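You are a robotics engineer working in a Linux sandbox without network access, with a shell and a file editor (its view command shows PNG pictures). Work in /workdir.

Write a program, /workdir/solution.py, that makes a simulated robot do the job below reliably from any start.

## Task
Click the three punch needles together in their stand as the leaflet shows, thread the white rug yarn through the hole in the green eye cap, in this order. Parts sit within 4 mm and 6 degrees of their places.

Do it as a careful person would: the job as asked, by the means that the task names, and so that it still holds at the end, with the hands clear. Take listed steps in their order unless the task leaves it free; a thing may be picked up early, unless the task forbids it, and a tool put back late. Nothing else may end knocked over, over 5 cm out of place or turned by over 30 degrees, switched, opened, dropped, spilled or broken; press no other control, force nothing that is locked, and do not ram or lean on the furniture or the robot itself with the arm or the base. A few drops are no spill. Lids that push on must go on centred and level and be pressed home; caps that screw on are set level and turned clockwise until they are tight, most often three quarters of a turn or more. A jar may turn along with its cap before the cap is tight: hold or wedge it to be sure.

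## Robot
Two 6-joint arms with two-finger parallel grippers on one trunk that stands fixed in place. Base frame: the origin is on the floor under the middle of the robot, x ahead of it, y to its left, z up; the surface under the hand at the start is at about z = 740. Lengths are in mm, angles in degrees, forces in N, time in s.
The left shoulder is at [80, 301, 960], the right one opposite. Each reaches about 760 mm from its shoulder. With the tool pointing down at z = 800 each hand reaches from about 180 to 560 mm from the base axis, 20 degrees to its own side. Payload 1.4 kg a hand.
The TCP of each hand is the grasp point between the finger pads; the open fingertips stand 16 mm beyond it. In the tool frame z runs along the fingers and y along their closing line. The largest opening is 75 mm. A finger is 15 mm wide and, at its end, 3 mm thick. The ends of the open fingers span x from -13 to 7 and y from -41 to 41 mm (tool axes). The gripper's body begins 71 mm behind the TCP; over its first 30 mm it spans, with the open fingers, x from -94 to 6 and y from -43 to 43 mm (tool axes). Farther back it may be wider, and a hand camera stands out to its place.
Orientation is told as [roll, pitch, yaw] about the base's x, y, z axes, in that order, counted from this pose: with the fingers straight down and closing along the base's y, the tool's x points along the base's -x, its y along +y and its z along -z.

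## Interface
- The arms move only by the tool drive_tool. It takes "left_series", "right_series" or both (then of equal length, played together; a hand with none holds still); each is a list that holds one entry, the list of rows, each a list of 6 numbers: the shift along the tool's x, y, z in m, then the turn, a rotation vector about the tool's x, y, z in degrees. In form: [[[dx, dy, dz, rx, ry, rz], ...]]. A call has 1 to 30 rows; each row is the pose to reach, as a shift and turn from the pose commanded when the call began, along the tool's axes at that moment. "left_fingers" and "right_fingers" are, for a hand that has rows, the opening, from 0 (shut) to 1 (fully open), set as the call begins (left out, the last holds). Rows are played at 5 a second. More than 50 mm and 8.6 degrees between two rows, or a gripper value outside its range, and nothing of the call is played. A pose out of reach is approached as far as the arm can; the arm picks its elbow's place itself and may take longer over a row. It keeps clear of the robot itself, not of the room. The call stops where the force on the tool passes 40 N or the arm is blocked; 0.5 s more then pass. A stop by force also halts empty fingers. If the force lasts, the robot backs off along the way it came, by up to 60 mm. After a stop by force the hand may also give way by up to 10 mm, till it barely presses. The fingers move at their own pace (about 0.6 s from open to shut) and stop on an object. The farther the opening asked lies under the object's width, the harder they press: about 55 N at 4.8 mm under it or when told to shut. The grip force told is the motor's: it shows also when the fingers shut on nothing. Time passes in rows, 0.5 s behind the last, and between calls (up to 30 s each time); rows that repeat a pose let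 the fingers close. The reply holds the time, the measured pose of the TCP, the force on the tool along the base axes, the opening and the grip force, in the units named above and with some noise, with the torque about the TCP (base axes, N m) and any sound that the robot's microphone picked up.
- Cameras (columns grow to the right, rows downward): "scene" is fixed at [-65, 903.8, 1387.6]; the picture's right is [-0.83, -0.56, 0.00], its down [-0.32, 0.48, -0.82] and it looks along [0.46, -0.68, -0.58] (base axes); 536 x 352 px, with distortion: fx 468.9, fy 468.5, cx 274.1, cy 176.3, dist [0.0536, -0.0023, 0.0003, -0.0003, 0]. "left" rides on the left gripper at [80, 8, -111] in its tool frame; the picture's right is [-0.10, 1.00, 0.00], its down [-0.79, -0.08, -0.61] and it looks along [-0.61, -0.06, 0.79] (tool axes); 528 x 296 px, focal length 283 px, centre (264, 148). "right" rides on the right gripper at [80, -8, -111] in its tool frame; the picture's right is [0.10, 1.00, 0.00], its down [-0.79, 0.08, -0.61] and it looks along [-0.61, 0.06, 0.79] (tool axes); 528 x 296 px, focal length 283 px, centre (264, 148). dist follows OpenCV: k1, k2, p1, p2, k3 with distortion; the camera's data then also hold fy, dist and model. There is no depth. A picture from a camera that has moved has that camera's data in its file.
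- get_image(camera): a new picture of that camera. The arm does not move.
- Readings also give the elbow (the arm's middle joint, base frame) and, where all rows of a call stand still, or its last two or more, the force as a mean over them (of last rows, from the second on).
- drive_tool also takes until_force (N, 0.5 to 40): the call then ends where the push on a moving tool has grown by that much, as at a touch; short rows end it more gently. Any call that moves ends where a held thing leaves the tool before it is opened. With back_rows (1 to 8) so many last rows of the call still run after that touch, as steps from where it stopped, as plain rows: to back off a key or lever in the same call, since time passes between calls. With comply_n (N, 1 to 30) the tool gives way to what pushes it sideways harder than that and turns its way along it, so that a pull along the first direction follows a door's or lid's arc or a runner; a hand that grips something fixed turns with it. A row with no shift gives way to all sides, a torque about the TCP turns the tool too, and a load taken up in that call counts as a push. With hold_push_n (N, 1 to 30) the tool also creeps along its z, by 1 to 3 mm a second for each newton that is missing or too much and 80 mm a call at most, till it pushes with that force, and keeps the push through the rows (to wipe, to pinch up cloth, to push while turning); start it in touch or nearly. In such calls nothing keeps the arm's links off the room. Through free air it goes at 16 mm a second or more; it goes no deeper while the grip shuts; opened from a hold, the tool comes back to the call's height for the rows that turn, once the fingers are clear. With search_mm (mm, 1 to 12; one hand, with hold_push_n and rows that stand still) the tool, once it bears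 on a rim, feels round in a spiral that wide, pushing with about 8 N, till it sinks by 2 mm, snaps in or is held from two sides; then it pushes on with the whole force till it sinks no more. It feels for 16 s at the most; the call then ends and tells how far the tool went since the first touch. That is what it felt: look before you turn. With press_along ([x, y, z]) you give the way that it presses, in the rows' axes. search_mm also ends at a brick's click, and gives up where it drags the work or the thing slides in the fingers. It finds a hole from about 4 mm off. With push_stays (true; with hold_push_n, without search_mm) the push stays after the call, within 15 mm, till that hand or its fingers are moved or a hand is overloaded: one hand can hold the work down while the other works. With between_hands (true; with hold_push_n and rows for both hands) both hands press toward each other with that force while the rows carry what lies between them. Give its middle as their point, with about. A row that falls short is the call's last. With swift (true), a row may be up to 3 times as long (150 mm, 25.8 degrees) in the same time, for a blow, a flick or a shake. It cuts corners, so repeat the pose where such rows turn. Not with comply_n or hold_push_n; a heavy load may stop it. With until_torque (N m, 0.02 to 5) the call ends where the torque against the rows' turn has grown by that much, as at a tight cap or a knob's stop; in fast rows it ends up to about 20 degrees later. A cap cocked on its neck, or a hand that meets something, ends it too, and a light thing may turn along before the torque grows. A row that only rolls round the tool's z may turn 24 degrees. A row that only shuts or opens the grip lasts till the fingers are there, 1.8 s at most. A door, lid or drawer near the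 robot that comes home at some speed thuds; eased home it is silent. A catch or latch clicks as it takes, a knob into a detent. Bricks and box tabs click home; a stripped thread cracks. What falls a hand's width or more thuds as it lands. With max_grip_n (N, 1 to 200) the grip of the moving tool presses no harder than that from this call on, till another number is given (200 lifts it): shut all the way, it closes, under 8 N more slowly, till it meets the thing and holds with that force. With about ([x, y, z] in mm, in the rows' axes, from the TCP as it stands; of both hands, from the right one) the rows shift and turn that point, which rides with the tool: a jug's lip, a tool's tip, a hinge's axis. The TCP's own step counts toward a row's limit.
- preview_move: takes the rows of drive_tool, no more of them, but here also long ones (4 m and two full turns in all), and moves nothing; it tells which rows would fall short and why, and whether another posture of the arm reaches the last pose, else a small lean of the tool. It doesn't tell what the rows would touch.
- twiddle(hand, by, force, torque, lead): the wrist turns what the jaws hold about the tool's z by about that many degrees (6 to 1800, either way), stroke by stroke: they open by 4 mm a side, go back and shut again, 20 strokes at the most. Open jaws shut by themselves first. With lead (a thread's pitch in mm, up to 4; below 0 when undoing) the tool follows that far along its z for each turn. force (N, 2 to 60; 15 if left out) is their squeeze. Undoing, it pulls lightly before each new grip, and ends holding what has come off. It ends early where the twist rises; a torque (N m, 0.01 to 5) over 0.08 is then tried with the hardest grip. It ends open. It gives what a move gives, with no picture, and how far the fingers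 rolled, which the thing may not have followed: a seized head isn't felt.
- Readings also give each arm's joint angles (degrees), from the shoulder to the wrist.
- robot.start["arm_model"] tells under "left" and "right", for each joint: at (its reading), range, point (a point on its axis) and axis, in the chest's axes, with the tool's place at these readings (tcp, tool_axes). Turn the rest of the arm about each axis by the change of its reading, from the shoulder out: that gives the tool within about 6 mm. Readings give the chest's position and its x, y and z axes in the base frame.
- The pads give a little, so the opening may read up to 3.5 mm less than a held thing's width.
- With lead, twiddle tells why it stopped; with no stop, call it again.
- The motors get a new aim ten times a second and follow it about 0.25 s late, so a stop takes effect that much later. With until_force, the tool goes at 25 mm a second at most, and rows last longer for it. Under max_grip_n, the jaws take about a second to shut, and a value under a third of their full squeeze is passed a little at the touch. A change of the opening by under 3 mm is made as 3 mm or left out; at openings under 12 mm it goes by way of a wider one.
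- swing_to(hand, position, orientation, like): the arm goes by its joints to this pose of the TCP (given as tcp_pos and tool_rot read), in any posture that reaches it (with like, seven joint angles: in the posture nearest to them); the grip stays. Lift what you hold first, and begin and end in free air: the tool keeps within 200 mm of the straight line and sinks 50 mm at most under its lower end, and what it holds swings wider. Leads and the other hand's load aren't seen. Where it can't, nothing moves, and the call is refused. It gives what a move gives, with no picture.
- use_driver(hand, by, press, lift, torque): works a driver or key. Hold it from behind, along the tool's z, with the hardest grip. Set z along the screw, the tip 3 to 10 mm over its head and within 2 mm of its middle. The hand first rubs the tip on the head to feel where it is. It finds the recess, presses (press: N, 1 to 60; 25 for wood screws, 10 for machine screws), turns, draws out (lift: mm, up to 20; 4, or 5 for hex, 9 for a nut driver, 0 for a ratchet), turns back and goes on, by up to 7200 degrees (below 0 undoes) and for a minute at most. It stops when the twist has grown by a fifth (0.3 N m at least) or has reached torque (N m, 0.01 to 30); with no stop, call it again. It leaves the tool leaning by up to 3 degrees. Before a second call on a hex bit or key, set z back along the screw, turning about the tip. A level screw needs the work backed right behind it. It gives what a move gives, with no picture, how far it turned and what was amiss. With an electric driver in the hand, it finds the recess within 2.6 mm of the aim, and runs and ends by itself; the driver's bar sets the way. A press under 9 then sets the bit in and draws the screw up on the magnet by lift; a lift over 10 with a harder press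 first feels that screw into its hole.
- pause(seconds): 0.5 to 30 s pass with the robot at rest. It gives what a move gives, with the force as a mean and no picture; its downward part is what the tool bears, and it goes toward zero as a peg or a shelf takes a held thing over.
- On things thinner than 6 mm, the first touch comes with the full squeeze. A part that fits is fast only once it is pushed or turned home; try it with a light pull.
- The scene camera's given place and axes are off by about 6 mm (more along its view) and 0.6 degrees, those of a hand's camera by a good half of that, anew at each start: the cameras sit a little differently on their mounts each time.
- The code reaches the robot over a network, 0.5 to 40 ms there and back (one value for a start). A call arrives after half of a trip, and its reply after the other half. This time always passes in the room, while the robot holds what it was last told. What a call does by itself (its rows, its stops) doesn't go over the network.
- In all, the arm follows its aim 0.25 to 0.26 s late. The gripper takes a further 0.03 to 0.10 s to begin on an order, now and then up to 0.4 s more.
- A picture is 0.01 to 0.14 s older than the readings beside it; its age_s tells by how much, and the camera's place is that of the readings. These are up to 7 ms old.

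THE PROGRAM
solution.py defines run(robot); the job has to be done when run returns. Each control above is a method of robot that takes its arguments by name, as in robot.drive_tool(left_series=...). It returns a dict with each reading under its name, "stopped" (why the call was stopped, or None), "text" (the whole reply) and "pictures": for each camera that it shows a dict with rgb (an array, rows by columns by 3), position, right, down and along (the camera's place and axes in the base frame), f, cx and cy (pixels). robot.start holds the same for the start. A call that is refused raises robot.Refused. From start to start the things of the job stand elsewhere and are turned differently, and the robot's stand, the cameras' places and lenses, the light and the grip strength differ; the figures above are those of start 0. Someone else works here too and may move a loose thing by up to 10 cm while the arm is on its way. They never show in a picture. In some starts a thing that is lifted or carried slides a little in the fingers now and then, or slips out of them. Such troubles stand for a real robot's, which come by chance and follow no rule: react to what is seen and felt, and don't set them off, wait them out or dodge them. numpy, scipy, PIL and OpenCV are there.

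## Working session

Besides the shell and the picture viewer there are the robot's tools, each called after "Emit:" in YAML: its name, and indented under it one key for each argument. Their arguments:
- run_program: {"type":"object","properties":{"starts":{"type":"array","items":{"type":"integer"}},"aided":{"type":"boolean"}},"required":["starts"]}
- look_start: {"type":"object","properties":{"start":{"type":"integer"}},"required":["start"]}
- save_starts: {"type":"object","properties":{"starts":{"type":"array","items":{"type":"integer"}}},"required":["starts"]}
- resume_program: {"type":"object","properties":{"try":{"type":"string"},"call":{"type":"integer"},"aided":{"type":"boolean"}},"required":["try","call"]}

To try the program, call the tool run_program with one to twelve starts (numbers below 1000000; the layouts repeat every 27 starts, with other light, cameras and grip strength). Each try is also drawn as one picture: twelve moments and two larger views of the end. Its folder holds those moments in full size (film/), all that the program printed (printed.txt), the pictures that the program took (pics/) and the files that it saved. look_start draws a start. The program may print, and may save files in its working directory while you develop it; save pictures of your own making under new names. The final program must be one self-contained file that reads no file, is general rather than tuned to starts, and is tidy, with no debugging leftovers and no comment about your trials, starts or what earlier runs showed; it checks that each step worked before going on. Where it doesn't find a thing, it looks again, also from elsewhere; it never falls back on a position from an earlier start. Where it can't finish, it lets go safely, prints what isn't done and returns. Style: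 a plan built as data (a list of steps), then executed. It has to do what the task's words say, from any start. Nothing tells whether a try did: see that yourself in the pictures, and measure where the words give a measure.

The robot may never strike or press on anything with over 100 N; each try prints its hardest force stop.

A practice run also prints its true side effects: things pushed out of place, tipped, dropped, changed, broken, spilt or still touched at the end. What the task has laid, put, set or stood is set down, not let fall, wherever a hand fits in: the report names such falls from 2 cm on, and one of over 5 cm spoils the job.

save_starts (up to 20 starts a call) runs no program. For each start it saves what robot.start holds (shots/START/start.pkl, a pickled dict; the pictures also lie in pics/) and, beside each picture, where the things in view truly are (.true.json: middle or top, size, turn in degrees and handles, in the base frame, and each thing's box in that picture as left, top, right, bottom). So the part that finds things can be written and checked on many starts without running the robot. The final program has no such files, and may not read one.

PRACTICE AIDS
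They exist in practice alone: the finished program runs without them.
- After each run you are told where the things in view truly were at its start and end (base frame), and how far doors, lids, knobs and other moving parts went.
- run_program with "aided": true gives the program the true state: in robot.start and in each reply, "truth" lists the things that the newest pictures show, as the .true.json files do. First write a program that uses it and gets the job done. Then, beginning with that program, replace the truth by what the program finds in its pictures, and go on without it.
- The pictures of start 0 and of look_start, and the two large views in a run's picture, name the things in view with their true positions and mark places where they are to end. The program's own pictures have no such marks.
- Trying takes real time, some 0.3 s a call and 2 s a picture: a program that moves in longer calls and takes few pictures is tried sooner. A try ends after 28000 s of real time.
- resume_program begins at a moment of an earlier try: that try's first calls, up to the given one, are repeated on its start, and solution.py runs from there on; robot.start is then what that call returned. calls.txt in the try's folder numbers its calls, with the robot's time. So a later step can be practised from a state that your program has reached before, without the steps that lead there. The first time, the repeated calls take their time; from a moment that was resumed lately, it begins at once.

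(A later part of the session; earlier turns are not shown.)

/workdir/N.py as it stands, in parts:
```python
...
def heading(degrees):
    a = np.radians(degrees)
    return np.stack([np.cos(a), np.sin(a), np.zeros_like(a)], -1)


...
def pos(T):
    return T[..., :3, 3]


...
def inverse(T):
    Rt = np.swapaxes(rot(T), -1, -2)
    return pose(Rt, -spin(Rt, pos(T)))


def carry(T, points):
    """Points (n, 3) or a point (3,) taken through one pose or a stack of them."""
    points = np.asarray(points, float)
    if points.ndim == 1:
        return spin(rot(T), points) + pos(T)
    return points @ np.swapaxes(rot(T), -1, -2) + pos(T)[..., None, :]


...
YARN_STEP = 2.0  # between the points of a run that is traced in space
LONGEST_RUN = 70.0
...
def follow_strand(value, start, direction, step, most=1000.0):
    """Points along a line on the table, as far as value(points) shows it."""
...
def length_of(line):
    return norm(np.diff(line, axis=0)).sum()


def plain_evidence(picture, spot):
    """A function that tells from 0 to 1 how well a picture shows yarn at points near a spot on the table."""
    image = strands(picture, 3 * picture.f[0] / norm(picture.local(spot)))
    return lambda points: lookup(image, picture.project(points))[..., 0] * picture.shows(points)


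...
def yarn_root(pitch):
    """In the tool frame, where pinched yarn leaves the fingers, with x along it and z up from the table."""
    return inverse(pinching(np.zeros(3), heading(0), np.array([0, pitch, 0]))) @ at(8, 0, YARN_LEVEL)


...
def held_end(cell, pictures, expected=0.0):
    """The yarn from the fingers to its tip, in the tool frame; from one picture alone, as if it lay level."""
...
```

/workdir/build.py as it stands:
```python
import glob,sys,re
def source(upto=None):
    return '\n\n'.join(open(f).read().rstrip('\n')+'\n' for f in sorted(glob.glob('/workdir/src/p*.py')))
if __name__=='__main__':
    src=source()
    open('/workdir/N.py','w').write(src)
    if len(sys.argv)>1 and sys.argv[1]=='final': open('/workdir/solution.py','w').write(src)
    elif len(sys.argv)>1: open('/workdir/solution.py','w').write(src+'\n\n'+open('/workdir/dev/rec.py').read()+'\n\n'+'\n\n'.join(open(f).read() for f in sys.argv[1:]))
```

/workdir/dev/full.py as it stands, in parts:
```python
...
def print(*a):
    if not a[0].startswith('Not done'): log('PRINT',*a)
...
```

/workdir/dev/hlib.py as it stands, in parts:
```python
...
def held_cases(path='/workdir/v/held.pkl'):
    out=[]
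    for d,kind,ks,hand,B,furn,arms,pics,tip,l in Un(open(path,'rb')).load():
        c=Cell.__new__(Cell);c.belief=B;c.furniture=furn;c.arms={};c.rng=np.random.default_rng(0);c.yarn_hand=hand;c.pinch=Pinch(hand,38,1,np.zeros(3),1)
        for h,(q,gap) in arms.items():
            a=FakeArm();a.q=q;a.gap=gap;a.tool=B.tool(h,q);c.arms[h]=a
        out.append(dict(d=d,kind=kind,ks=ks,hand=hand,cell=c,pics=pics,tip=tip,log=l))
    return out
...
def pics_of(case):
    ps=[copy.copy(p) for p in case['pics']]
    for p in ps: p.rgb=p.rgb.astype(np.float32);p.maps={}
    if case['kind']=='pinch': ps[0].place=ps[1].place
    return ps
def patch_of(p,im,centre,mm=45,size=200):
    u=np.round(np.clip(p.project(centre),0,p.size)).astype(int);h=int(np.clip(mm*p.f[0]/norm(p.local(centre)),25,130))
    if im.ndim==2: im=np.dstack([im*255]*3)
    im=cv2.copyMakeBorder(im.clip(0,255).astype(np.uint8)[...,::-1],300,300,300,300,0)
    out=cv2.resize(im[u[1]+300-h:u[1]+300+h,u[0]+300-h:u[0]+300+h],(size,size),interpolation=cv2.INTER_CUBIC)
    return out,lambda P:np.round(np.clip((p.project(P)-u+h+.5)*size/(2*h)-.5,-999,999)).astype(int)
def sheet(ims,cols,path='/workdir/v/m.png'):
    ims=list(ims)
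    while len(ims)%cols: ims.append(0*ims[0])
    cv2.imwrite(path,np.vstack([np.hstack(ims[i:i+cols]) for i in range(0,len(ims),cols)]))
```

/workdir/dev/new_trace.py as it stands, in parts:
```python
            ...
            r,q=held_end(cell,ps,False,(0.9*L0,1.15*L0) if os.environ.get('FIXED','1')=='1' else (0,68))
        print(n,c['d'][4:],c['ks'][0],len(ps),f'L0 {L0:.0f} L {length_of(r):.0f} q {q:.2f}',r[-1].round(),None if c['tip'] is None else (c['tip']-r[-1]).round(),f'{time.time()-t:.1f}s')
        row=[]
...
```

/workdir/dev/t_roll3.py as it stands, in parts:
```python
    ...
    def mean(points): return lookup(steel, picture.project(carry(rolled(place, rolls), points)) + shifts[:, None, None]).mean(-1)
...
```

```bash
cd /workdir && cat src/p8_survey.py
```

```text
# ---------------------------------------------------------------- surveying the table

WORK_AREA = np.array(list(itertools.product(np.arange(230.0, 800, 30), np.arange(-430.0, 700, 30), [TABLE])))


def view_worth(cameras, points, gap, boxes):
    """How well each camera pose would show each point past some boxes and fingers with a gap, from 0 to 1."""
    local = carry(inverse(cameras), points)
    across, down = (np.moveaxis(local[..., :2] / np.maximum(local[..., 2:], 1), -1, 0))
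    clear = (np.abs(across) < 0.88) & (down > -0.48) & (down < np.minimum(np.abs(np.abs(across) - gap / 290) - 0.18, 0.3))
    for box in boxes:
        clear &= ~box.hides(pos(cameras), points)
    steep = (pos(cameras)[:, None, 2] - points[:, 2]) / norm(local)
    return clear * np.clip(380 / norm(local), 0, 1) ** 2 * np.clip(2.2 * steep - 0.9, 0, 1)


def sweep(cell, points, wants, count, distances=(280, 400), hands=HANDS, together=False, boxes=()):
    """Take pictures from the postures that best show the wanted points, bit by bit or all together."""
    options = [cell.viewpoints(hand, points, distances, (0, 45), 8000, cell.shapes()) for hand in hands]
    owner = np.repeat(hands, [len(q) for q, _ in options])
    q, cameras = (np.concatenate(part) for part in zip(*options))
    gap, chosen = max(cell.arms[hand].gap for hand in hands), []
    worth = np.vstack([view_worth(some, points, gap, boxes) for some in np.array_split(cameras, 20)], dtype=np.float32)
    if together:
        worth *= np.mean(worth > 0, 1, keepdims=True) ** 6
    for _ in range(min(count, len(q))):
        apart = [np.minimum(1, 0.3 + norm(q[:, 3:] - q[k, 3:]) / 90) * (norm(pos(cameras) - pos(cameras[k])) > 60)
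                 for k in chosen]
        chosen.append(np.argmax(worth @ wants * np.min(apart + [np.ones(len(q))], 0)))
        wants *= 1 - 0.6 * worth[chosen[-1]]
    pictures = []
    for hand in sorted(set(owner[chosen]), key=lambda hand: -norm(cell.arms[hand].q - PARK)):
        cell.park(OTHER[hand])
        own = [k for k in chosen if owner[k] == hand]
        while own:
            own.sort(key=lambda k: -norm(q[k] - cell.arms[hand].q))
            cell.go(str(hand), q[own.pop()])
            pictures.append(cell.look(str(hand)))
    return pictures


def searches(cell, near):
    """Ever more pictures: round a place, if there is one, then behind what stands about, then of the whole table."""
    boxes = [cell.shape("stand"), *cell.furniture["point block"], *cell.furniture["skein"]]
    spots = plan_points(TABLE + 4)[::6, ::6].reshape(-1, 3)
    gaps = np.min([box.distance(spots) for box in boxes], 0)
    nooks = spots[(gaps > 4) & (gaps < 34)]
    areas = [(nooks[nooks[:, 0] > np.median(nooks[:, 0])], 7), (WORK_AREA, 12), (nooks, 10), (WORK_AREA, 12)]
    if near is not None and (around := (norm((spots - near)[:, :2]) < 135) & (gaps > 4)).any():
        areas.insert(0, (spots[around], 5))
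    pictures = []
    for points, count in areas:
        for arm in cell.arms.values():
            arm.set_fingers(0)
        pictures = pictures[-12:] + sweep(cell, points, np.ones(len(points)), count, (220, 380), boxes=boxes)
        yield pictures


def fit_mount(pictures, guess, doubt):
    """Where a camera sits on its gripper, from the outline of the fingers; the guess is good to about doubt."""
    told = [picture.place for picture in pictures]
    for picture in pictures:
        picture.place, picture.screens = np.eye(4), []
    seams = {round(picture.gap): finger_seam(picture.gap) for picture in pictures}

    def trace(place, span):
        return [Edges(picture, place, [seams[round(picture.gap)]], span) for picture in pictures]

    tool, _ = fit_outline(trace, inverse(guess), information(*[doubt] * 3, 0.4, 0.4, 0.4) * len(pictures) / 2,
                          np.geomspace(4.5 * doubt, 2, 6))
    for picture, place in zip(pictures, told):
        picture.place = place
    return inverse(tool)


def spot_stand(picture):
    """The stand's sighting in a picture that shows all three rings, however far off the camera's place is."""
    rings, eye, best = [], pos(picture.place), None
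    for colour in COLOURS:
        spots = [(picture.on_level(centre, STAND_TOP), area) for centre, area in picture.blobs(colour)]
        rings.append([spot for spot, area in spots if 300 < true_area(picture, spot, area) < 1500])
    for red, blue, green in itertools.product(*rings):
        if abs(norm(green - red) - 150) < 35 and norm((red + green) / 2 - blue) < 12:
            middle = eye + (blue - eye) * 150 / norm(green - red)
            guess = pose(about(2, bearing(green - red)), middle) @ at(y=-HOLES["blue"][1])
            place, (edges,) = fit_outline(lambda place, span: [STAND.trace(picture, place, span)], guess,
                                          information(10, 10, 15, 5, 5, 5), (6, 5, 3, 2))
            sighting = Sighting(edges, place)
            if sighting.hits > max(70, 0.6 * sighting.looked) and (best is None or sighting.hits > best.hits):
                best = sighting
    return best


def true_area(picture, spot, pixels):
    """The area square to the line of sight of so many pixels at a spot."""
    local = picture.local(spot)
    return pixels * local[2] ** 3 / norm(local) / picture.f[0] ** 2


def level(place, height):
    """The upright pose nearest to a place, at a height."""
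    return pose(about(2, bearing(rot(place)[:, 0])), [*pos(place)[:2], height])


def resting_poses(part):
    """The ways a part may stand, lie or lean on the table or hang on the point block."""
    tilts = {"point": (90, 76, 106), "handle": (93, 82, 103), "cap": (90, 135)}[part.kind]
    axes = [heading(h) * math.sin(math.radians(t)) + UP * math.cos(math.radians(t))
            for t in tilts for h in range(0, 360, 12 if part.kind != "cap" else 30)]
    poses = pose(frame_along(np.array(axes)), np.zeros(3))
    poses[:, 2, 3] = TABLE - part.lowest(poses)
    heights = [-part.stages[0, 0]] + [BLOCK_SIZE[2] + 7] * (part.kind == "point")
    return np.array([*(at(z=TABLE + height) for height in heights), *poses])


def colour_match(part, places, pictures):
    """For each place, the matching less the mismatching area of the part's colours, and the area in view."""
    gain, area, views = np.zeros(len(places)), np.zeros(len(places)), 1e-9
    for picture in pictures:
        weight = min(1, 350 / norm(picture.local(pos(places[0])))) ** 2
        views += weight
        for drum in part.drums:
            points, areas = drum.patches()
            points, areas = carry(places, points), areas @ np.swapaxes(rot(places), -1, -2)
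            facing = np.maximum(np.sum(areas * unit(pos(picture.place) - points), -1), 0) * weight
            facing *= picture.shows(points[0].mean(0))
            match = picture.sample(drum.colour, points) - (0.2 if drum.colour == "grey" else 0.4)
            gain += np.sum(facing * np.maximum(match, picture.sample("black", points) - 1.05), -1)
            area += facing.sum(-1)
    return gain / views, area / views


def likely_poses(part, picture, pixel, pictures, rng):
    """Gain, area and place of the resting pose behind a pixel that best explains the colours, and of its reverse."""
    def match(places):
        gains, areas = colour_match(part, places, pictures)
        return gains - 40 * (part.kind == "cap") * (places[:, 2, 2] < 0.9), areas

    def polished(place):
        for size in (1.4, 1, 0.6, 0.35):
            jitter = rng.normal(size=(30, 3)) * size * (np.arange(30) > 0)[:, None]
            trials = pose(about(2, 6 * jitter[:, 2]) @ rot(place), pos(place) + jitter * [2.5, 2.5, 0])
            gains, areas = match(trials)
            place = trials[gains.argmax()]
        return gains.max(), areas[gains.argmax()], place

    places = resting_poses(part)
    places[:, :3, 3] = picture.on_level(np.tile(pixel, (len(places), 1)), places[:, 2, 3])
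    results = [polished(places[k]) for k in np.argsort(-match(places)[0])[:1 if part.kind == "cap" else 3]]
    best = max(results, key=lambda result: result[0])
    pivot = at(*carry(best[2], part.middles()[0]))
    return [best] if best[2][2, 2] > 0.9 else [best, polished(rolled(pivot, 180) @ inverse(pivot) @ best[2])]


def on_work_area(cell, spot):
    """Whether a spot on the table is before the robot and not behind the leaflet."""
    hidden = [shape.distance(spot) < -3 for shape in cell.furniture.get("leaflet", [])[1:]]
    return norm(WORK_AREA - spot).min() < 70 and not any(hidden)


def spot_parts(cell, pictures, names):
    """Search the pictures for loose parts; gives the place of each that is found."""
    taken = [name for name in cell.known() if name not in names]
    shapes = [THINGS[name].shape(cell.place(name)) for name in taken] + cell.screens()
    found = {}
    for colour in {PARTS[name].colour for name in names}:
        own = [THINGS[name].shape(cell.place(name)) for name in taken if THINGS[name].colour in (colour, "")]
        blobs = [(area, picture, centre) for picture in pictures for centre, area in picture.blobs(colour)]
        tried, offers = [], []
        for area, picture, centre in sorted(blobs, key=lambda blob: -blob[0]):
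            spots = picture.on_level(np.tile(centre, (4, 1)), TABLE + np.array([9.0, 20, 34, 47]))
            if (not 90 < true_area(picture, spots[0], area) < 900 or norm(spots[0] - pos(picture.place)) > 750
                    or not on_work_area(cell, spots[0]) or any(norm(spots - spot).min() < 9 for spot in tried) or any(s.distance(spots).min() < 3 for s in own)):
                continue
            views = [[view for view in pictures if view.shows(spot, 6)
                      and not hidden_by(shapes, pos(view.place), spot[None])[0]] for spot in spots]
            around = np.array([(0, 0, 0), *(4 * heading(np.arange(0, 360, 60)))])
            support = [np.mean([view.sample(colour, spot + around).max() for view in seen] or [0])
                       for spot, seen in zip(spots, views)]
            if max(support) < 0.55:
                continue
            k = int(np.argmax(np.array(support) - [0, 0.05, 0.1, 0.1]))
            tried.append(spots[k])
            near = sorted(views[k], key=lambda view: norm(view.local(spots[k])))[:5]
            fits = [(*fit, part) for part in PARTS.values() if part.colour == colour
                    for fit in likely_poses(part, picture, centre, near, cell.rng)]
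            for gain, seen_area, guess, part in fits:
                if part.name in names and gain > max(0.75 * max(fit[0] for fit in fits), 0.12 * seen_area):
                    place, share = refine_part(part, guess, near, shapes)
                    offers.append((share + gain / seen_area, part.name, place, share))
        for _, name, place, share in sorted(offers, key=lambda offer: -offer[0]):
            apart = all(norm(pos(place) - pos(other)) > 10 for other in found.values())
            if name not in found and share > 0.45 and apart:
                found[name] = place
    return found


def refine_part(part, guess, pictures, shapes):
    """Fit a part's outline in several pictures; gives its place and the share of its outline that is seen."""
    place, traced = fit_outline(lambda place, span: [part.trace(view, place, span, shapes) for view in pictures],
                                guess, information(3, 3, 3, 5, 5, 1), (4, 3, 2))
    return place, sum(edges.hits(place) for edges in traced) / max(20, sum(edges.looked for edges in traced))


def lying(part, spots, bearings):
    """Poses in which a part rests flat on the table: a cap upright, the others on their sides."""
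    tilt, height = {"point": (90, 8), "handle": (92.5, 13), "cap": (0, 6.5)}[part.kind]
    return pose(about(2, bearings + 90) @ about(0, tilt), spots * [1, 1, 0] + (TABLE + height) * UP)


def resting(part, place, tolerance=3.0):
    """A place set onto the table where it nearly lies flat there, with the spread of its errors."""
    axis = rot(place)[:, 2]
    flat = lying(part, pos(place), bearing(axis))
    if angle_between(axis, rot(flat)[:, 2]) < (30 if part.kind == "cap" else 5) and abs(flat[2, 3] - place[2, 3]) < tolerance:
        return flat, (3, 3, 0.05, 0.05, 0.05, 0.01) if part.kind == "cap" else (3, 0.1, 3, 0.4, 4, 0.01)
    return pose(frame_along(axis), pos(place)), (3, 3, 3, 4, 4, 0.01)


def calibrate(cell, pictures):
    """Find the stand, the furniture and the parts in the survey's pictures, and with them the errors of the arms.

    The first round lets the arms' own motion tell where their cameras sit; the second begins from there.
    """
    belief = cell.belief
    own = {hand: [picture for picture in pictures if picture.camera == hand] for hand in HANDS}
    for hand in HANDS:
        belief.mounts[hand] = fit_mount(own[hand], cell.told_mounts[hand], 3.3)
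    belief.reset_arms(5.0)
    for picture in pictures:
        cell.situate(picture)
    views = [(picture, {"stand": sighting}) for picture in pictures if (sighting := spot_stand(picture))]
    if len({picture.camera for picture, _ in views}) < len(HANDS):
        raise Trouble("the stand is not in sight of both hands")
    stand = level(views[0][0].place @ views[0][1]["stand"].relative, STAND_TOP)
    belief.put("stand", stand, (60, 60, 0.2, 0.1, 0.1, 15))
    belief.absorb(views, 1.5, 6)
    for first in (True, False):
        for picture in pictures:
            cell.situate(picture)
        cell.furniture = {"leaflet": leaflet_shapes(spot_leaflet(pictures, cell.rng)[0])}
        for name, place in spot_parts(cell, pictures, list(PARTS)).items():
            belief.put(name, *resting(PARTS[name], place, 5))
        views = [(picture, cell.sightings(picture)[0]) for picture in pictures]
        for hand in () if first else HANDS:
            belief.mounts[hand] = fit_mount(own[hand], nudge(belief.error(hand, "flange")) @ belief.mounts[hand], 1.3)
        belief.reset_arms(5.0 * first)
        belief.put("stand", level(cell.place("stand"), STAND_TOP), (20, 20, 0.2, 0.1, 0.1, 5))
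        for name in set(cell.known()) & set(PARTS):
            belief.loosen(name, np.where(np.diag(belief.cov)[belief.slots[name]] > 4, 8, 0))
        belief.absorb(views, 1.2, 6)
    for picture in pictures:
        cell.situate(picture)
    cell.furniture = spot_furniture(cell, pictures)
    cell.yarn = spot_yarn(pictures, [cell.shape("stand")])
    spots = [pos(cell.place(name)) for name in cell.known()] + [pos(shapes[0].place) for shapes in cell.furniture.values()]
    mark_border(cell, [*spots, *carry(cell.furniture["point block"][0].place, BLOCK_SIZE * [[-0.5], [0.5]])])
    cell.span = np.minimum(np.min(spots, 0) + [25, 0, 0], pos(stand) - [110, 200, 0]), np.minimum(np.max(spots, 0), 620)
    return views


def take_survey(cell):
    """Pictures of the whole table, and by each hand of the stand, with open and with shut fingers."""
    for hand in HANDS:
        cell.park(hand)
        cell.arms[hand].set_fingers(0)
    x, y, _ = WORK_AREA.T
    pictures = sweep(cell, WORK_AREA, np.where((x < 760) & (y > -350) & (y < 660), 1, 0.3), 14)
    seen = [(sighting.hits, picture.place @ sighting.relative) for picture in pictures if (sighting := spot_stand(picture))]
    if not seen:
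        raise Trouble("the stand is not to be found")
    rings = STAND.middles()[::2, None] + 35 * heading(np.arange(0, 360, 60))
    rings = carry(max(seen, key=lambda pair: pair[0])[1], rings.reshape(-1, 3))
    for hand, opening in itertools.product(sorted(HANDS, key=lambda hand: hand != pictures[-1].camera), (0, FULL_GAP)):
        cell.arms[hand].set_fingers(opening)
        pictures += sweep(cell, rings, np.ones(len(rings)), 2, (260, 450), (hand,), together=True)
    return pictures


def survey(cell):
    """Learn where everything is."""
    calibrate(cell, take_survey(cell))


def find_stand(cell):
    """Find the stand anew by its rings, with what stands in it, if the latest pictures have missed it."""
    if not cell.stand_misses:
        return
    last = cell.place("stand")
    with cell.supposing([Box(last, STAND_SIZE + [200, 200, 230])]):
        points = carry(last, cell.rng.uniform(-1, 1, (150, 3)) * [190, 130, 0])
        pictures = sweep(cell, points, np.ones(len(points)), 5, (300, 480))
    plans = [in_plan(picture, np.dstack([picture.likeness(colour) for colour in COLOURS]), STAND_TOP) for picture in pictures]
    maps = sum(image * weight[..., None] for image, weight in plans) / (0.02 + sum(weight for _, weight in plans))[..., None]
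    ring = heading(np.arange(0, 360, 15))[:, :2]
    points = np.vstack([HOLES[colour] + radius * ring for colour in COLOURS for radius in (14, 23)])
    weights = np.repeat(np.kron(np.eye(3), [[1], [-0.6]]), len(ring), 0)
    place, _ = match_plan(maps, points, lambda yaw: weights, bearing(rot(last)[:, 0]) + np.arange(-45, 46, 3), cell.rng)
    cell.belief.put("stand", level(place, STAND_TOP), (3, 3, 0.2, 0.1, 0.1, 2))
    views = [(picture, cell.sightings(picture)[0]) for picture in pictures]
    if sum("stand" in found for _, found in views) < 2:
        cell.belief.put("stand", last, (3, 3, 0.2, 0.1, 0.1, 2))
        raise Trouble("the stand is not to be found")
    cell.belief.absorb(views, 1.0, 4)
    cell.stand_misses = 0


def note_parts(cell, pictures, name):
    """Look for a part in pictures, along with any of its colour whose place is not known."""
    names = [other for other in PARTS if other == name or other not in cell.known()]
    found = spot_parts(cell, pictures, names)
    for other, place in found.items():
        for mistaken in cell.known():
            if mistaken in PARTS and cell.parent(mistaken) is None and norm(pos(cell.place(mistaken)) - pos(place)) < 12:
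                cell.forget(mistaken)
        cell.belief.put(other, *resting(PARTS[other], place))
    if found:
        cell.belief.absorb([(picture, cell.sightings(picture, list(found))[0]) for picture in pictures], 1.0, 4)
        mark_border(cell, [pos(place) for place in found.values()])
    return name in found


def from_elsewhere(picture, target):
    """A rating of lines of sight that likes those far from the one of a picture."""
    return lambda sights: np.minimum(angle_between(sights, target - pos(picture.place)) / 35, 1) ** 2


def confirm_part(cell, name):
    """Make a loose part out afresh in two close pictures, or forget it."""
    target = pos(cell.place(name))
    pictures = [cell.view(target, (0, 40))]
    pictures.append(cell.view(target, (0, 50), (pictures[0].camera,), from_elsewhere(pictures[0], target)))
    if note_parts(cell, pictures, name) and norm(pos(cell.place(name)) - target) < 45:
        return True
    if name in cell.known():
        cell.forget(name)
    return False


def locate(cell, name):
    """Find a loose part: where it was, round there, or anywhere on the table."""
    if name in cell.known() and confirm_part(cell, name):
        return
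    for pictures in searches(cell, cell.last_seen.get(name)):
        if note_parts(cell, pictures, name) and confirm_part(cell, name):
            return
    raise Trouble(f"the {name} is not to be found")
```

```bash
cd /workdir && export OMP_NUM_THREADS=1 OPENBLAS_NUM_THREADS=1 && python3 build.py && cat > dev/t_held.py <<'E'
from hlib import *
if __name__=='__main__':
    C=held_cases();ims=[];a,b,st=(int(x) for x in sys.argv[1:4]);n=-1;L0=36
    for i,c in enumerate(C):
        cell=c['cell'];tool=cell.arms[c['hand']].tool
        if c['kind']!='feed': continue
        n+=1
        if n not in range(a,b,st) or len(c['pics'])<2: continue
        ps=pics_of(c);t=time.time()
        p=[x for x in C[:i] if x['kind']=='pinch'][-1];Ls=[length_of(held_end(p['cell'],[q])) for q in pics_of(p)];L0=min(Ls);t=time.time()
        r=held_end(cell,ps,L0)
        print(n,c['d'][4:],c['ks'][0],len(ps),np.round(Ls),f'L {length_of(r):.0f}',r[-1].round(),None if c['tip'] is None else (c['tip']-r[-1]).round(),f'{time.time()-t:.1f}s')
        row=[]
        for p in ps[:3]:
            im,px=patch_of(p,p.rgb,carry(tool,[25,0,18]),40,180)
            for v in px(carry(tool,r[::-2])): cv2.circle(im,tuple(map(int,v)),1,(0,0,255),-1)
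            row.append(im)
        cv2.putText(row[0],f"{n}",(3,14),0,.5,(255,0,0),2);ims+=row+[0*row[0]]*((3-len(row)))
    sheet(ims,9)
E
cd dev && timeout 550 python3 t_held.py 0 60 3
```

```text
0 start26 29 3 [36. 36.] L 40 [27. -5. 47.] [ 1. -4.  2.] 1.4s
3 start26 122 3 [62. 60.] L 70 [38. 51. 47.] [-15. -20. -21.] 1.6s
6 start26 129 4 [62. 60.] L 60 [40. 48. 20.] [ 8. 18.  5.] 1.9s
9 start26 200 4 [70. 68.] L 68 [14. 12. 45.] [ 23.   8. -16.] 2.2s
12 start26 324 3 [70. 70.] L 70 [66. -2. 25.] [-70.   0. -16.] 2.3s
15 start26 336 3 [70. 70.] L 66 [45. 23. 56.] [-39. -25. -48.] 1.7s
18 start2 231 3 [70. 70.] L 70 [54. 36. 43.] [-67. -40. -30.] 2.4s
24 start16 197 3 [30. 30.] L 30 [34.  7. 18.] [-41.  -7.  -3.] 1.6s
30 start16 261 3 [52. 58.] L 60 [55. 25. 26.] [-254. -106.  -16.] 2.2s
39 start17 200 3 [36. 36.] L 36 [38.  9. 25.] [-38.  -8. -14.] 1.4s
45 start20 273 3 [34. 32.] L 36 [41. -3. 11.] [-65.  44.   8.] 2.0s
51 start20 357 3 [30. 32.] L 30 [ 33. -10.  12.] [2. 1. 2.] 1.6s
57 start21 200 3 [30. 30.] L 28 [29. 15. 13.] [-40. -19.   4.] 1.7s
```

View /workdir/v/m.png

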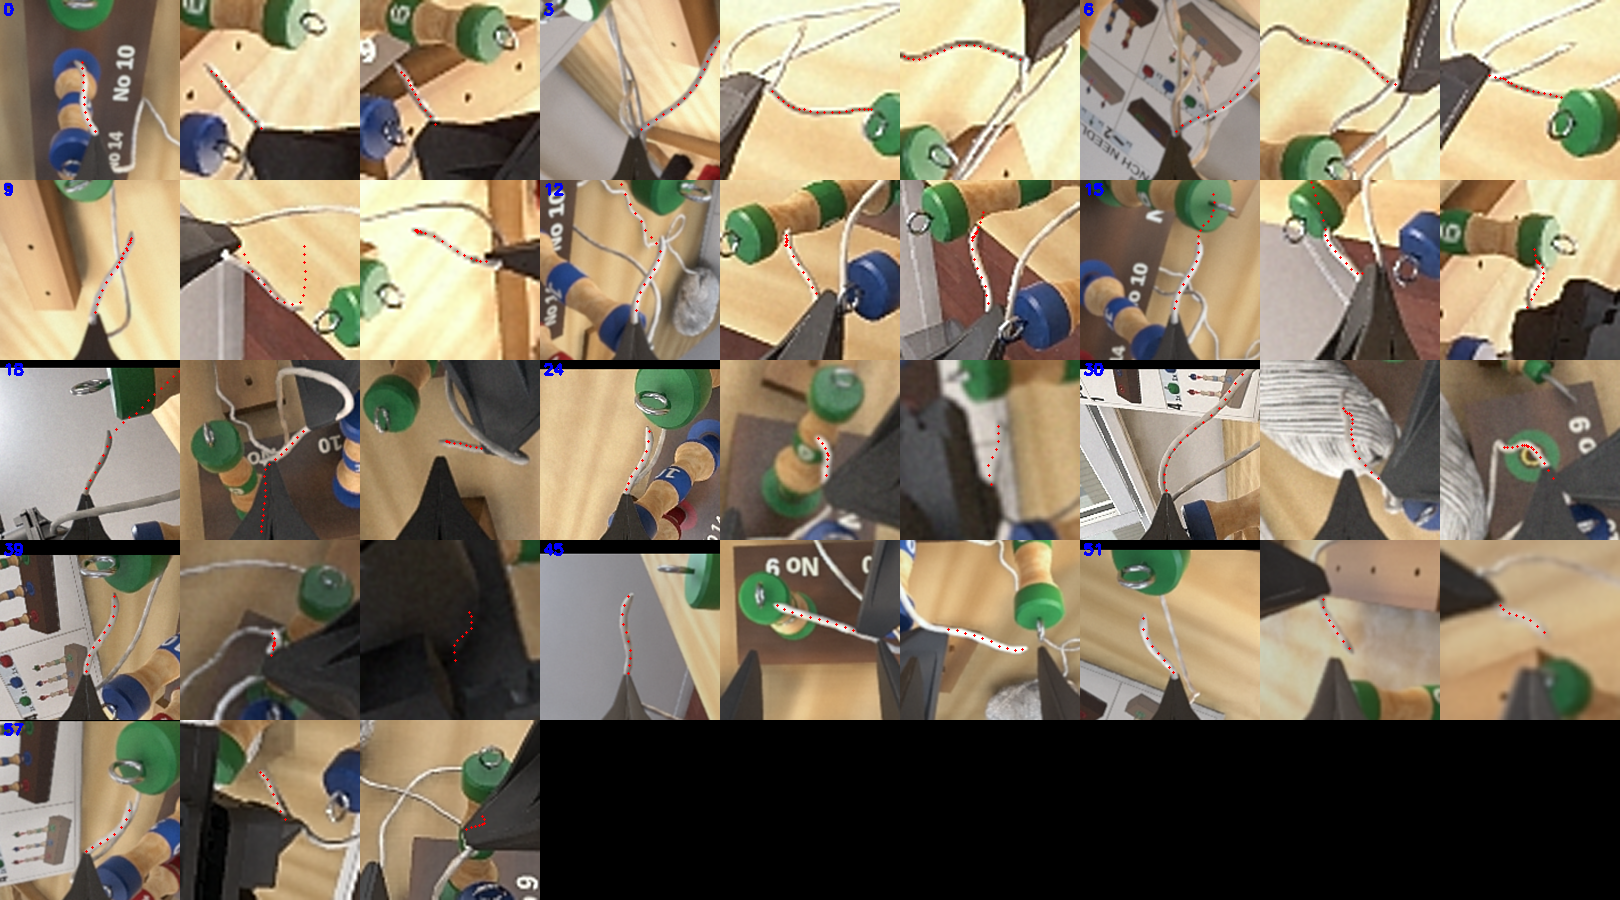

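```bash
cd /workdir && export OMP_NUM_THREADS=1 OPENBLAS_NUM_THREADS=1 && cat > dev/t_held2.py <<'E'
from hlib import *
if __name__=='__main__':
    C=[c for c in held_cases() if c['kind']=='pinch'];ims=[]
    for n,c in enumerate(C):
        cell=c['cell'];tool=cell.arms[c['hand']].tool;out=[]
        for p in pics_of(c):
            r=held_end(cell,[p]);out.append(round(length_of(r)))
            im,px=patch_of(p,p.rgb,carry(tool,[30,0,18]),45,200)
            for v in px(carry(tool,r[::-2])): cv2.circle(im,tuple(map(int,v)),1,(0,0,255),-1)
            cv2.putText(im,f"{n} {out[-1]}",(3,14),0,.5,(255,0,0),2);ims.append(im)
        print(n,c['d'],c['ks'],out)
    sheet(ims,8)
E
cd dev && timeout 550 python3 t_held2.py
```

```text
0 037_start26 [3, 4] [70, 70]
1 037_start26 [14, 15] [38, 38]
2 037_start26 [25, 26] [36, 36]
3 037_start26 [118, 119] [62, 60]
4 037_start26 [191, 192] [70, 68]
5 037_start26 [261, 262] [32, 32]
6 037_start26 [320, 321] [70, 70]
7 034_start2 [217, 218] [70, 70]
8 034_start2 [227, 228] [70, 70]
9 034_start9 [274, 275] [32, 32]
10 034_start9 [278, 279] [28, 28]
11 035_start15 [232, 233] [50, 50]
12 035_start15 [244, 245] [0, 0]
13 035_start15 [250, 251] [70, 0]
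14 035_start15 [270, 271] [0, 0]
15 035_start15 [300, 301] [58, 70]
16 035_start15 [310, 311] [34, 34]
17 035_start16 [193, 194] [30, 30]
18 035_start16 [209, 210] [26, 26]
19 035_start16 [220, 221] [50, 50]
20 035_start16 [233, 234] [22, 22]
21 035_start16 [257, 258] [52, 58]
22 035_start16 [288, 289] [60, 52]
23 035_start16 [297, 298] [54, 54]
24 035_start16 [306, 307] [52, 54]
25 035_start16 [319, 320] [40, 0]
26 035_start16 [337, 338] [62, 58]
27 035_start16 [348, 349] [0, 26]
28 035_start16 [361, 362] [58, 34]
29 035_start16 [372, 373] [0, 0]
30 035_start16 [377, 378] [70, 70]
31 035_start16 [387, 388] [52, 62]
32 035_start16 [409, 410] [40, 70]
33 035_start17 [187, 188] [28, 32]
34 035_start17 [196, 197] [36, 36]
35 035_start17 [205, 206] [32, 32]
36 035_start17 [214, 215] [32, 32]
37 035_start20 [269, 270] [34, 32]
38 035_start20 [278, 279] [28, 26]
39 035_start20 [312, 313] [28, 28]
40 035_start20 [319, 320] [54, 54]
41 035_start20 [324, 325] [70, 70]
42 035_start20 [340, 341] [30, 30]
43 035_start20 [349, 350] [30, 30]
44 035_start20 [353, 354] [30, 32]
45 035_start20 [362, 363] [30, 30]
46 035_start20 [371, 372] [32, 32]
47 035_start20 [380, 381] [32, 32]
48 035_start21 [196, 197] [30, 30]
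49 035_start21 [231, 232] [66, 66]
50 035_start21 [241, 242] [36, 36]
51 035_start23 [293, 294] [34, 34]
52 035_start26 [184, 185] [0, 0]
53 035_start26 [194, 195] [24, 26]
54 035_start26 [203, 204] [64, 68]
55 035_start26 [209, 210] [70, 70]
56 035_start26 [219, 220] [56, 56]
57 035_start26 [230, 231] [70, 70]
58 035_start26 [238, 239] [70, 68]
59 035_start26 [252, 253] [50, 28]
60 035_start26 [263, 264] [58, 56]
61 035_start26 [275, 276] [24, 26]
62 035_start26 [293, 294] [18, 20]
63 035_start26 [309, 310] [36, 60]
64 035_start26 [332, 333] [70, 70]
65 035_start26 [367, 368] [48, 70]
66 035_start26 [379, 380] [56, 56]
67 035_start8 [216, 217] [30, 28]
68 035_start8 [281, 282] [52, 50]
69 035_start8 [290, 291] [54, 54]
70 035_start8 [296, 297] [0, 0]
71 035_start8 [305, 306] [52, 70]
72 035_start8 [311, 312] [36, 36]
73 035_start8 [321, 322] [30, 30]
74 035_start8 [336, 337] [52, 54]
75 035_start8 [347, 348] [62, 58]
76 035_start8 [384, 385] [70, 70]
77 035_start8 [405, 406] [70, 70]
78 035_start8 [443, 444] [54, 50]
79 035_start8 [448, 449] [70, 70]
80 035_start8 [466, 467] [70, 70]
```

View /workdir/v/m.png

```text
read_image /workdir/v/m.png failed: ret.returncode=1, ret.stderr=b'convert: the picture is 1600x4200 pixels; each side may be at most 4096\n'
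```

```bash
cd /workdir && python3 -c "
import cv2
im=cv2.imread('v/m.png');cv2.imwrite('v/m1.png',im[:1400]);cv2.imwrite('v/m2.png',im[1400:2800]);cv2.imwrite('v/m3.png',im[2800:])"
```

```text
(no output)
```

View /workdir/v/m1.png

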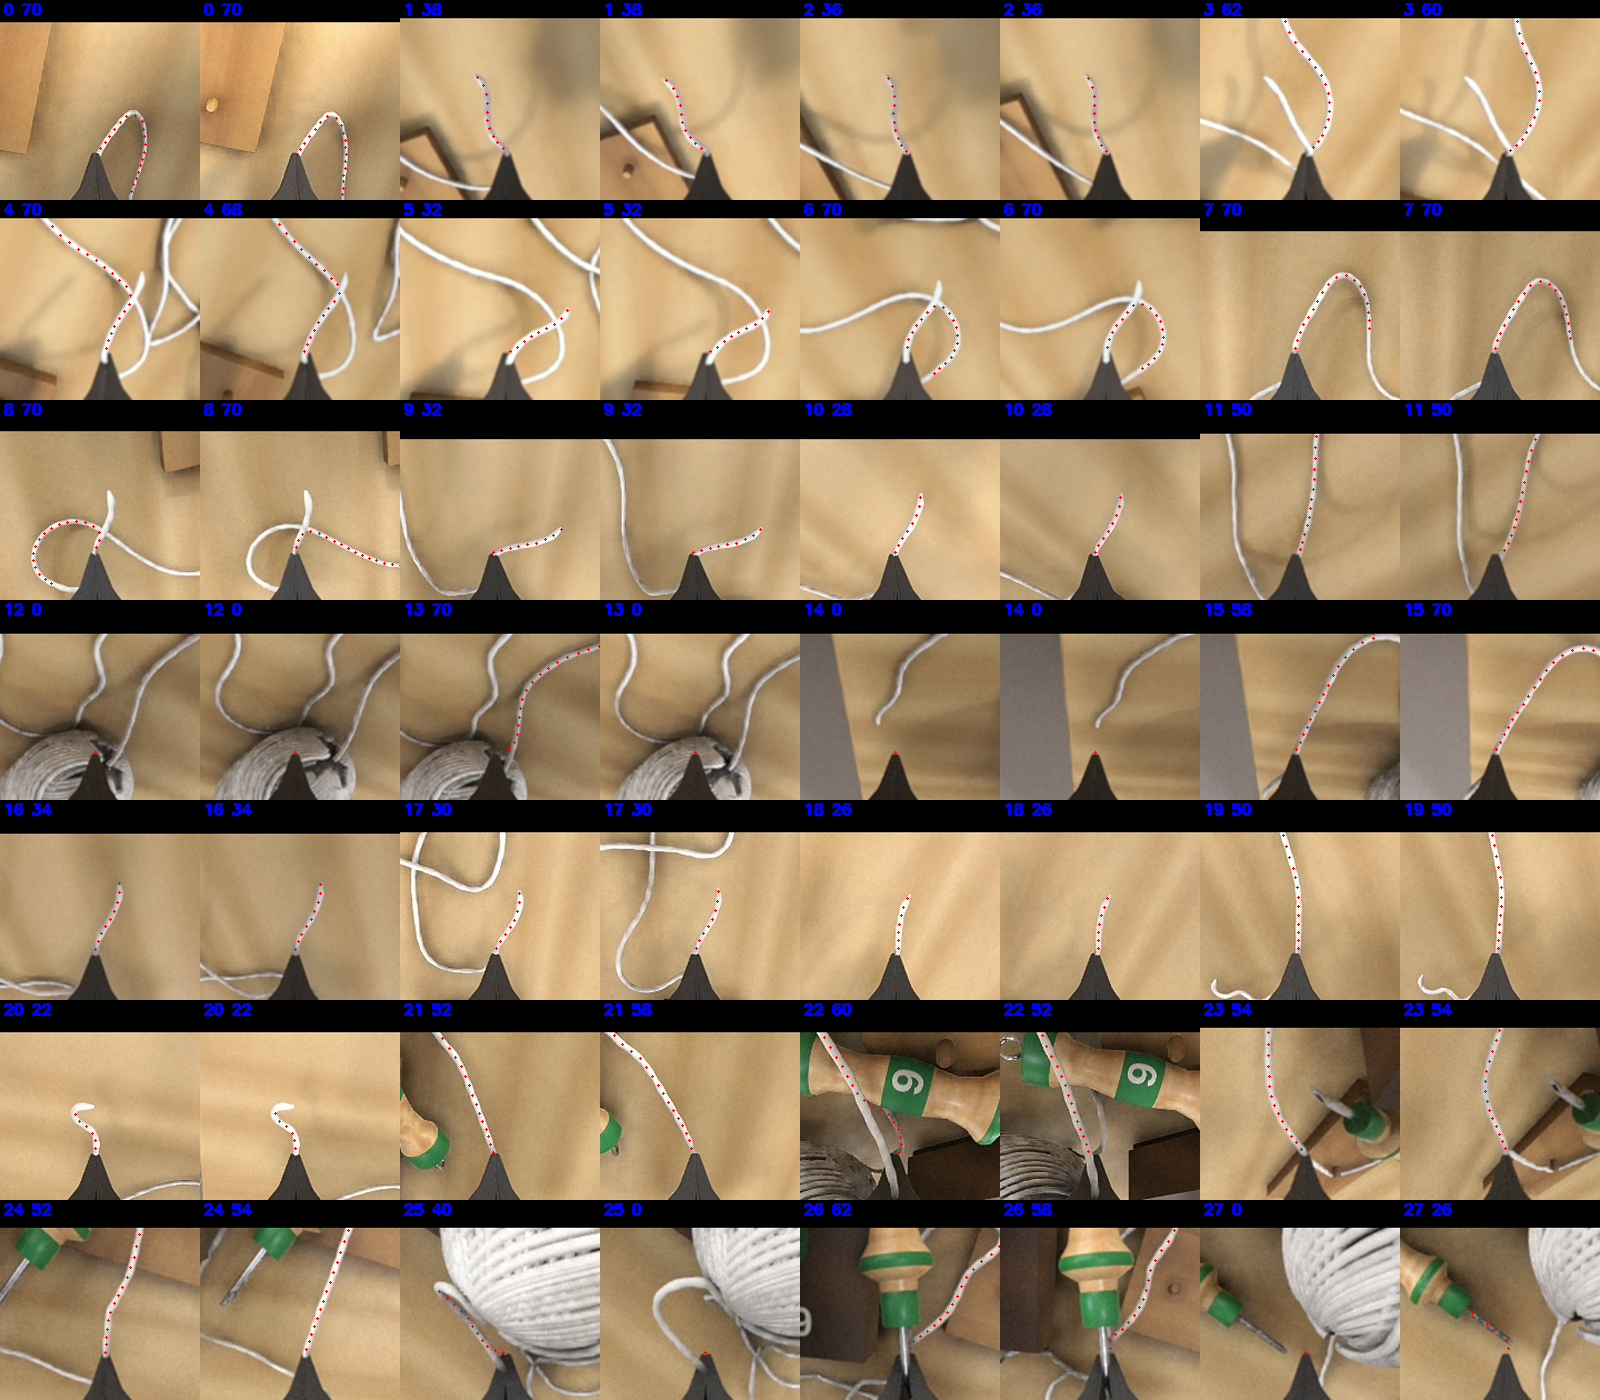

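```bash
cd /workdir && export OMP_NUM_THREADS=1 OPENBLAS_NUM_THREADS=1 && cat > dev/t_held2.py <<'E'
from hlib import *
def level_end(cell, picture):
    tool = cell.arms[cell.yarn_hand].tool
    root = tool @ yarn_root(cell.pinch.angles[1])
    shown, directions = plain_evidence(picture, pos(root)), np.arange(-80.0, 81, 5)
    def value(points):
        return shown(carry(root, points))
    direction = directions[value(heading(directions)[:, None] * np.arange(2.0, 11)[:, None]).mean(-1).argmax()]
    return carry(inverse(tool) @ root, follow_strand(value, np.zeros(3), direction, YARN_STEP, LONGEST_RUN))
if __name__=='__main__':
    C=[c for c in held_cases() if c['kind']=='pinch'];ims=[]
    for n,c in enumerate(C):
        cell=c['cell'];tool=cell.arms[c['hand']].tool;out=[]
        for p in pics_of(c):
            r=level_end(cell,p);out.append(round(length_of(r)))
            im,px=patch_of(p,p.rgb,carry(tool,[30,0,18]),45,130)
            for v in px(carry(tool,r[::-2])): cv2.circle(im,tuple(map(int,v)),1,(0,0,255),-1)
            cv2.putText(im,f"{n} {out[-1]}",(3,14),0,.5,(255,0,0),2);ims.append(im)
        print(n,out,end=' ')
    sheet(ims,14)
E
cd dev && timeout 550 python3 t_held2.py
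```

```text
0 [68, 68] 1 [38, 38] 2 [36, 36] 3 [62, 60] 4 [40, 40] 5 [34, 34] 6 [36, 36] 7 [68, 68] 8 [30, 30] 9 [32, 32] 10 [30, 28] 11 [50, 52] 12 [2, 18] 13 [24, 4] 14 [0, 0] 15 [68, 68] 16 [32, 32] 17 [30, 30] 18 [26, 26] 19 [50, 48] 20 [30, 30] 21 [54, 58] 22 [56, 28] 23 [54, 52] 24 [52, 52] 25 [46, 0] 26 [12, 12] 27 [0, 26] 28 [68, 34] 29 [0, 0] 30 [68, 68] 31 [52, 68] 32 [40, 6] 33 [28, 32] 34 [36, 36] 35 [32, 32] 36 [32, 32] 37 [34, 34] 38 [28, 26] 39 [28, 28] 40 [52, 54] 41 [28, 28] 42 [30, 30] 43 [32, 32] 44 [30, 30] 45 [30, 30] 46 [30, 30] 47 [32, 32] 48 [32, 32] 49 [66, 0] 50 [36, 34] 51 [34, 34] 52 [0, 0] 53 [24, 26] 54 [64, 68] 55 [68, 68] 56 [56, 56] 57 [24, 24] 58 [60, 58] 59 [54, 46] 60 [58, 56] 61 [8, 8] 62 [20, 20] 63 [36, 36] 64 [20, 20] 65 [48, 48] 66 [56, 56] 67 [30, 28] 68 [52, 50] 69 [54, 54] 70 [0, 0] 71 [52, 54] 72 [38, 38] 73 [32, 32] 74 [52, 52] 75 [62, 58] 76 [68, 68] 77 [68, 68] 78 [52, 50] 79 [48, 46] 80 [68, 40] 
```

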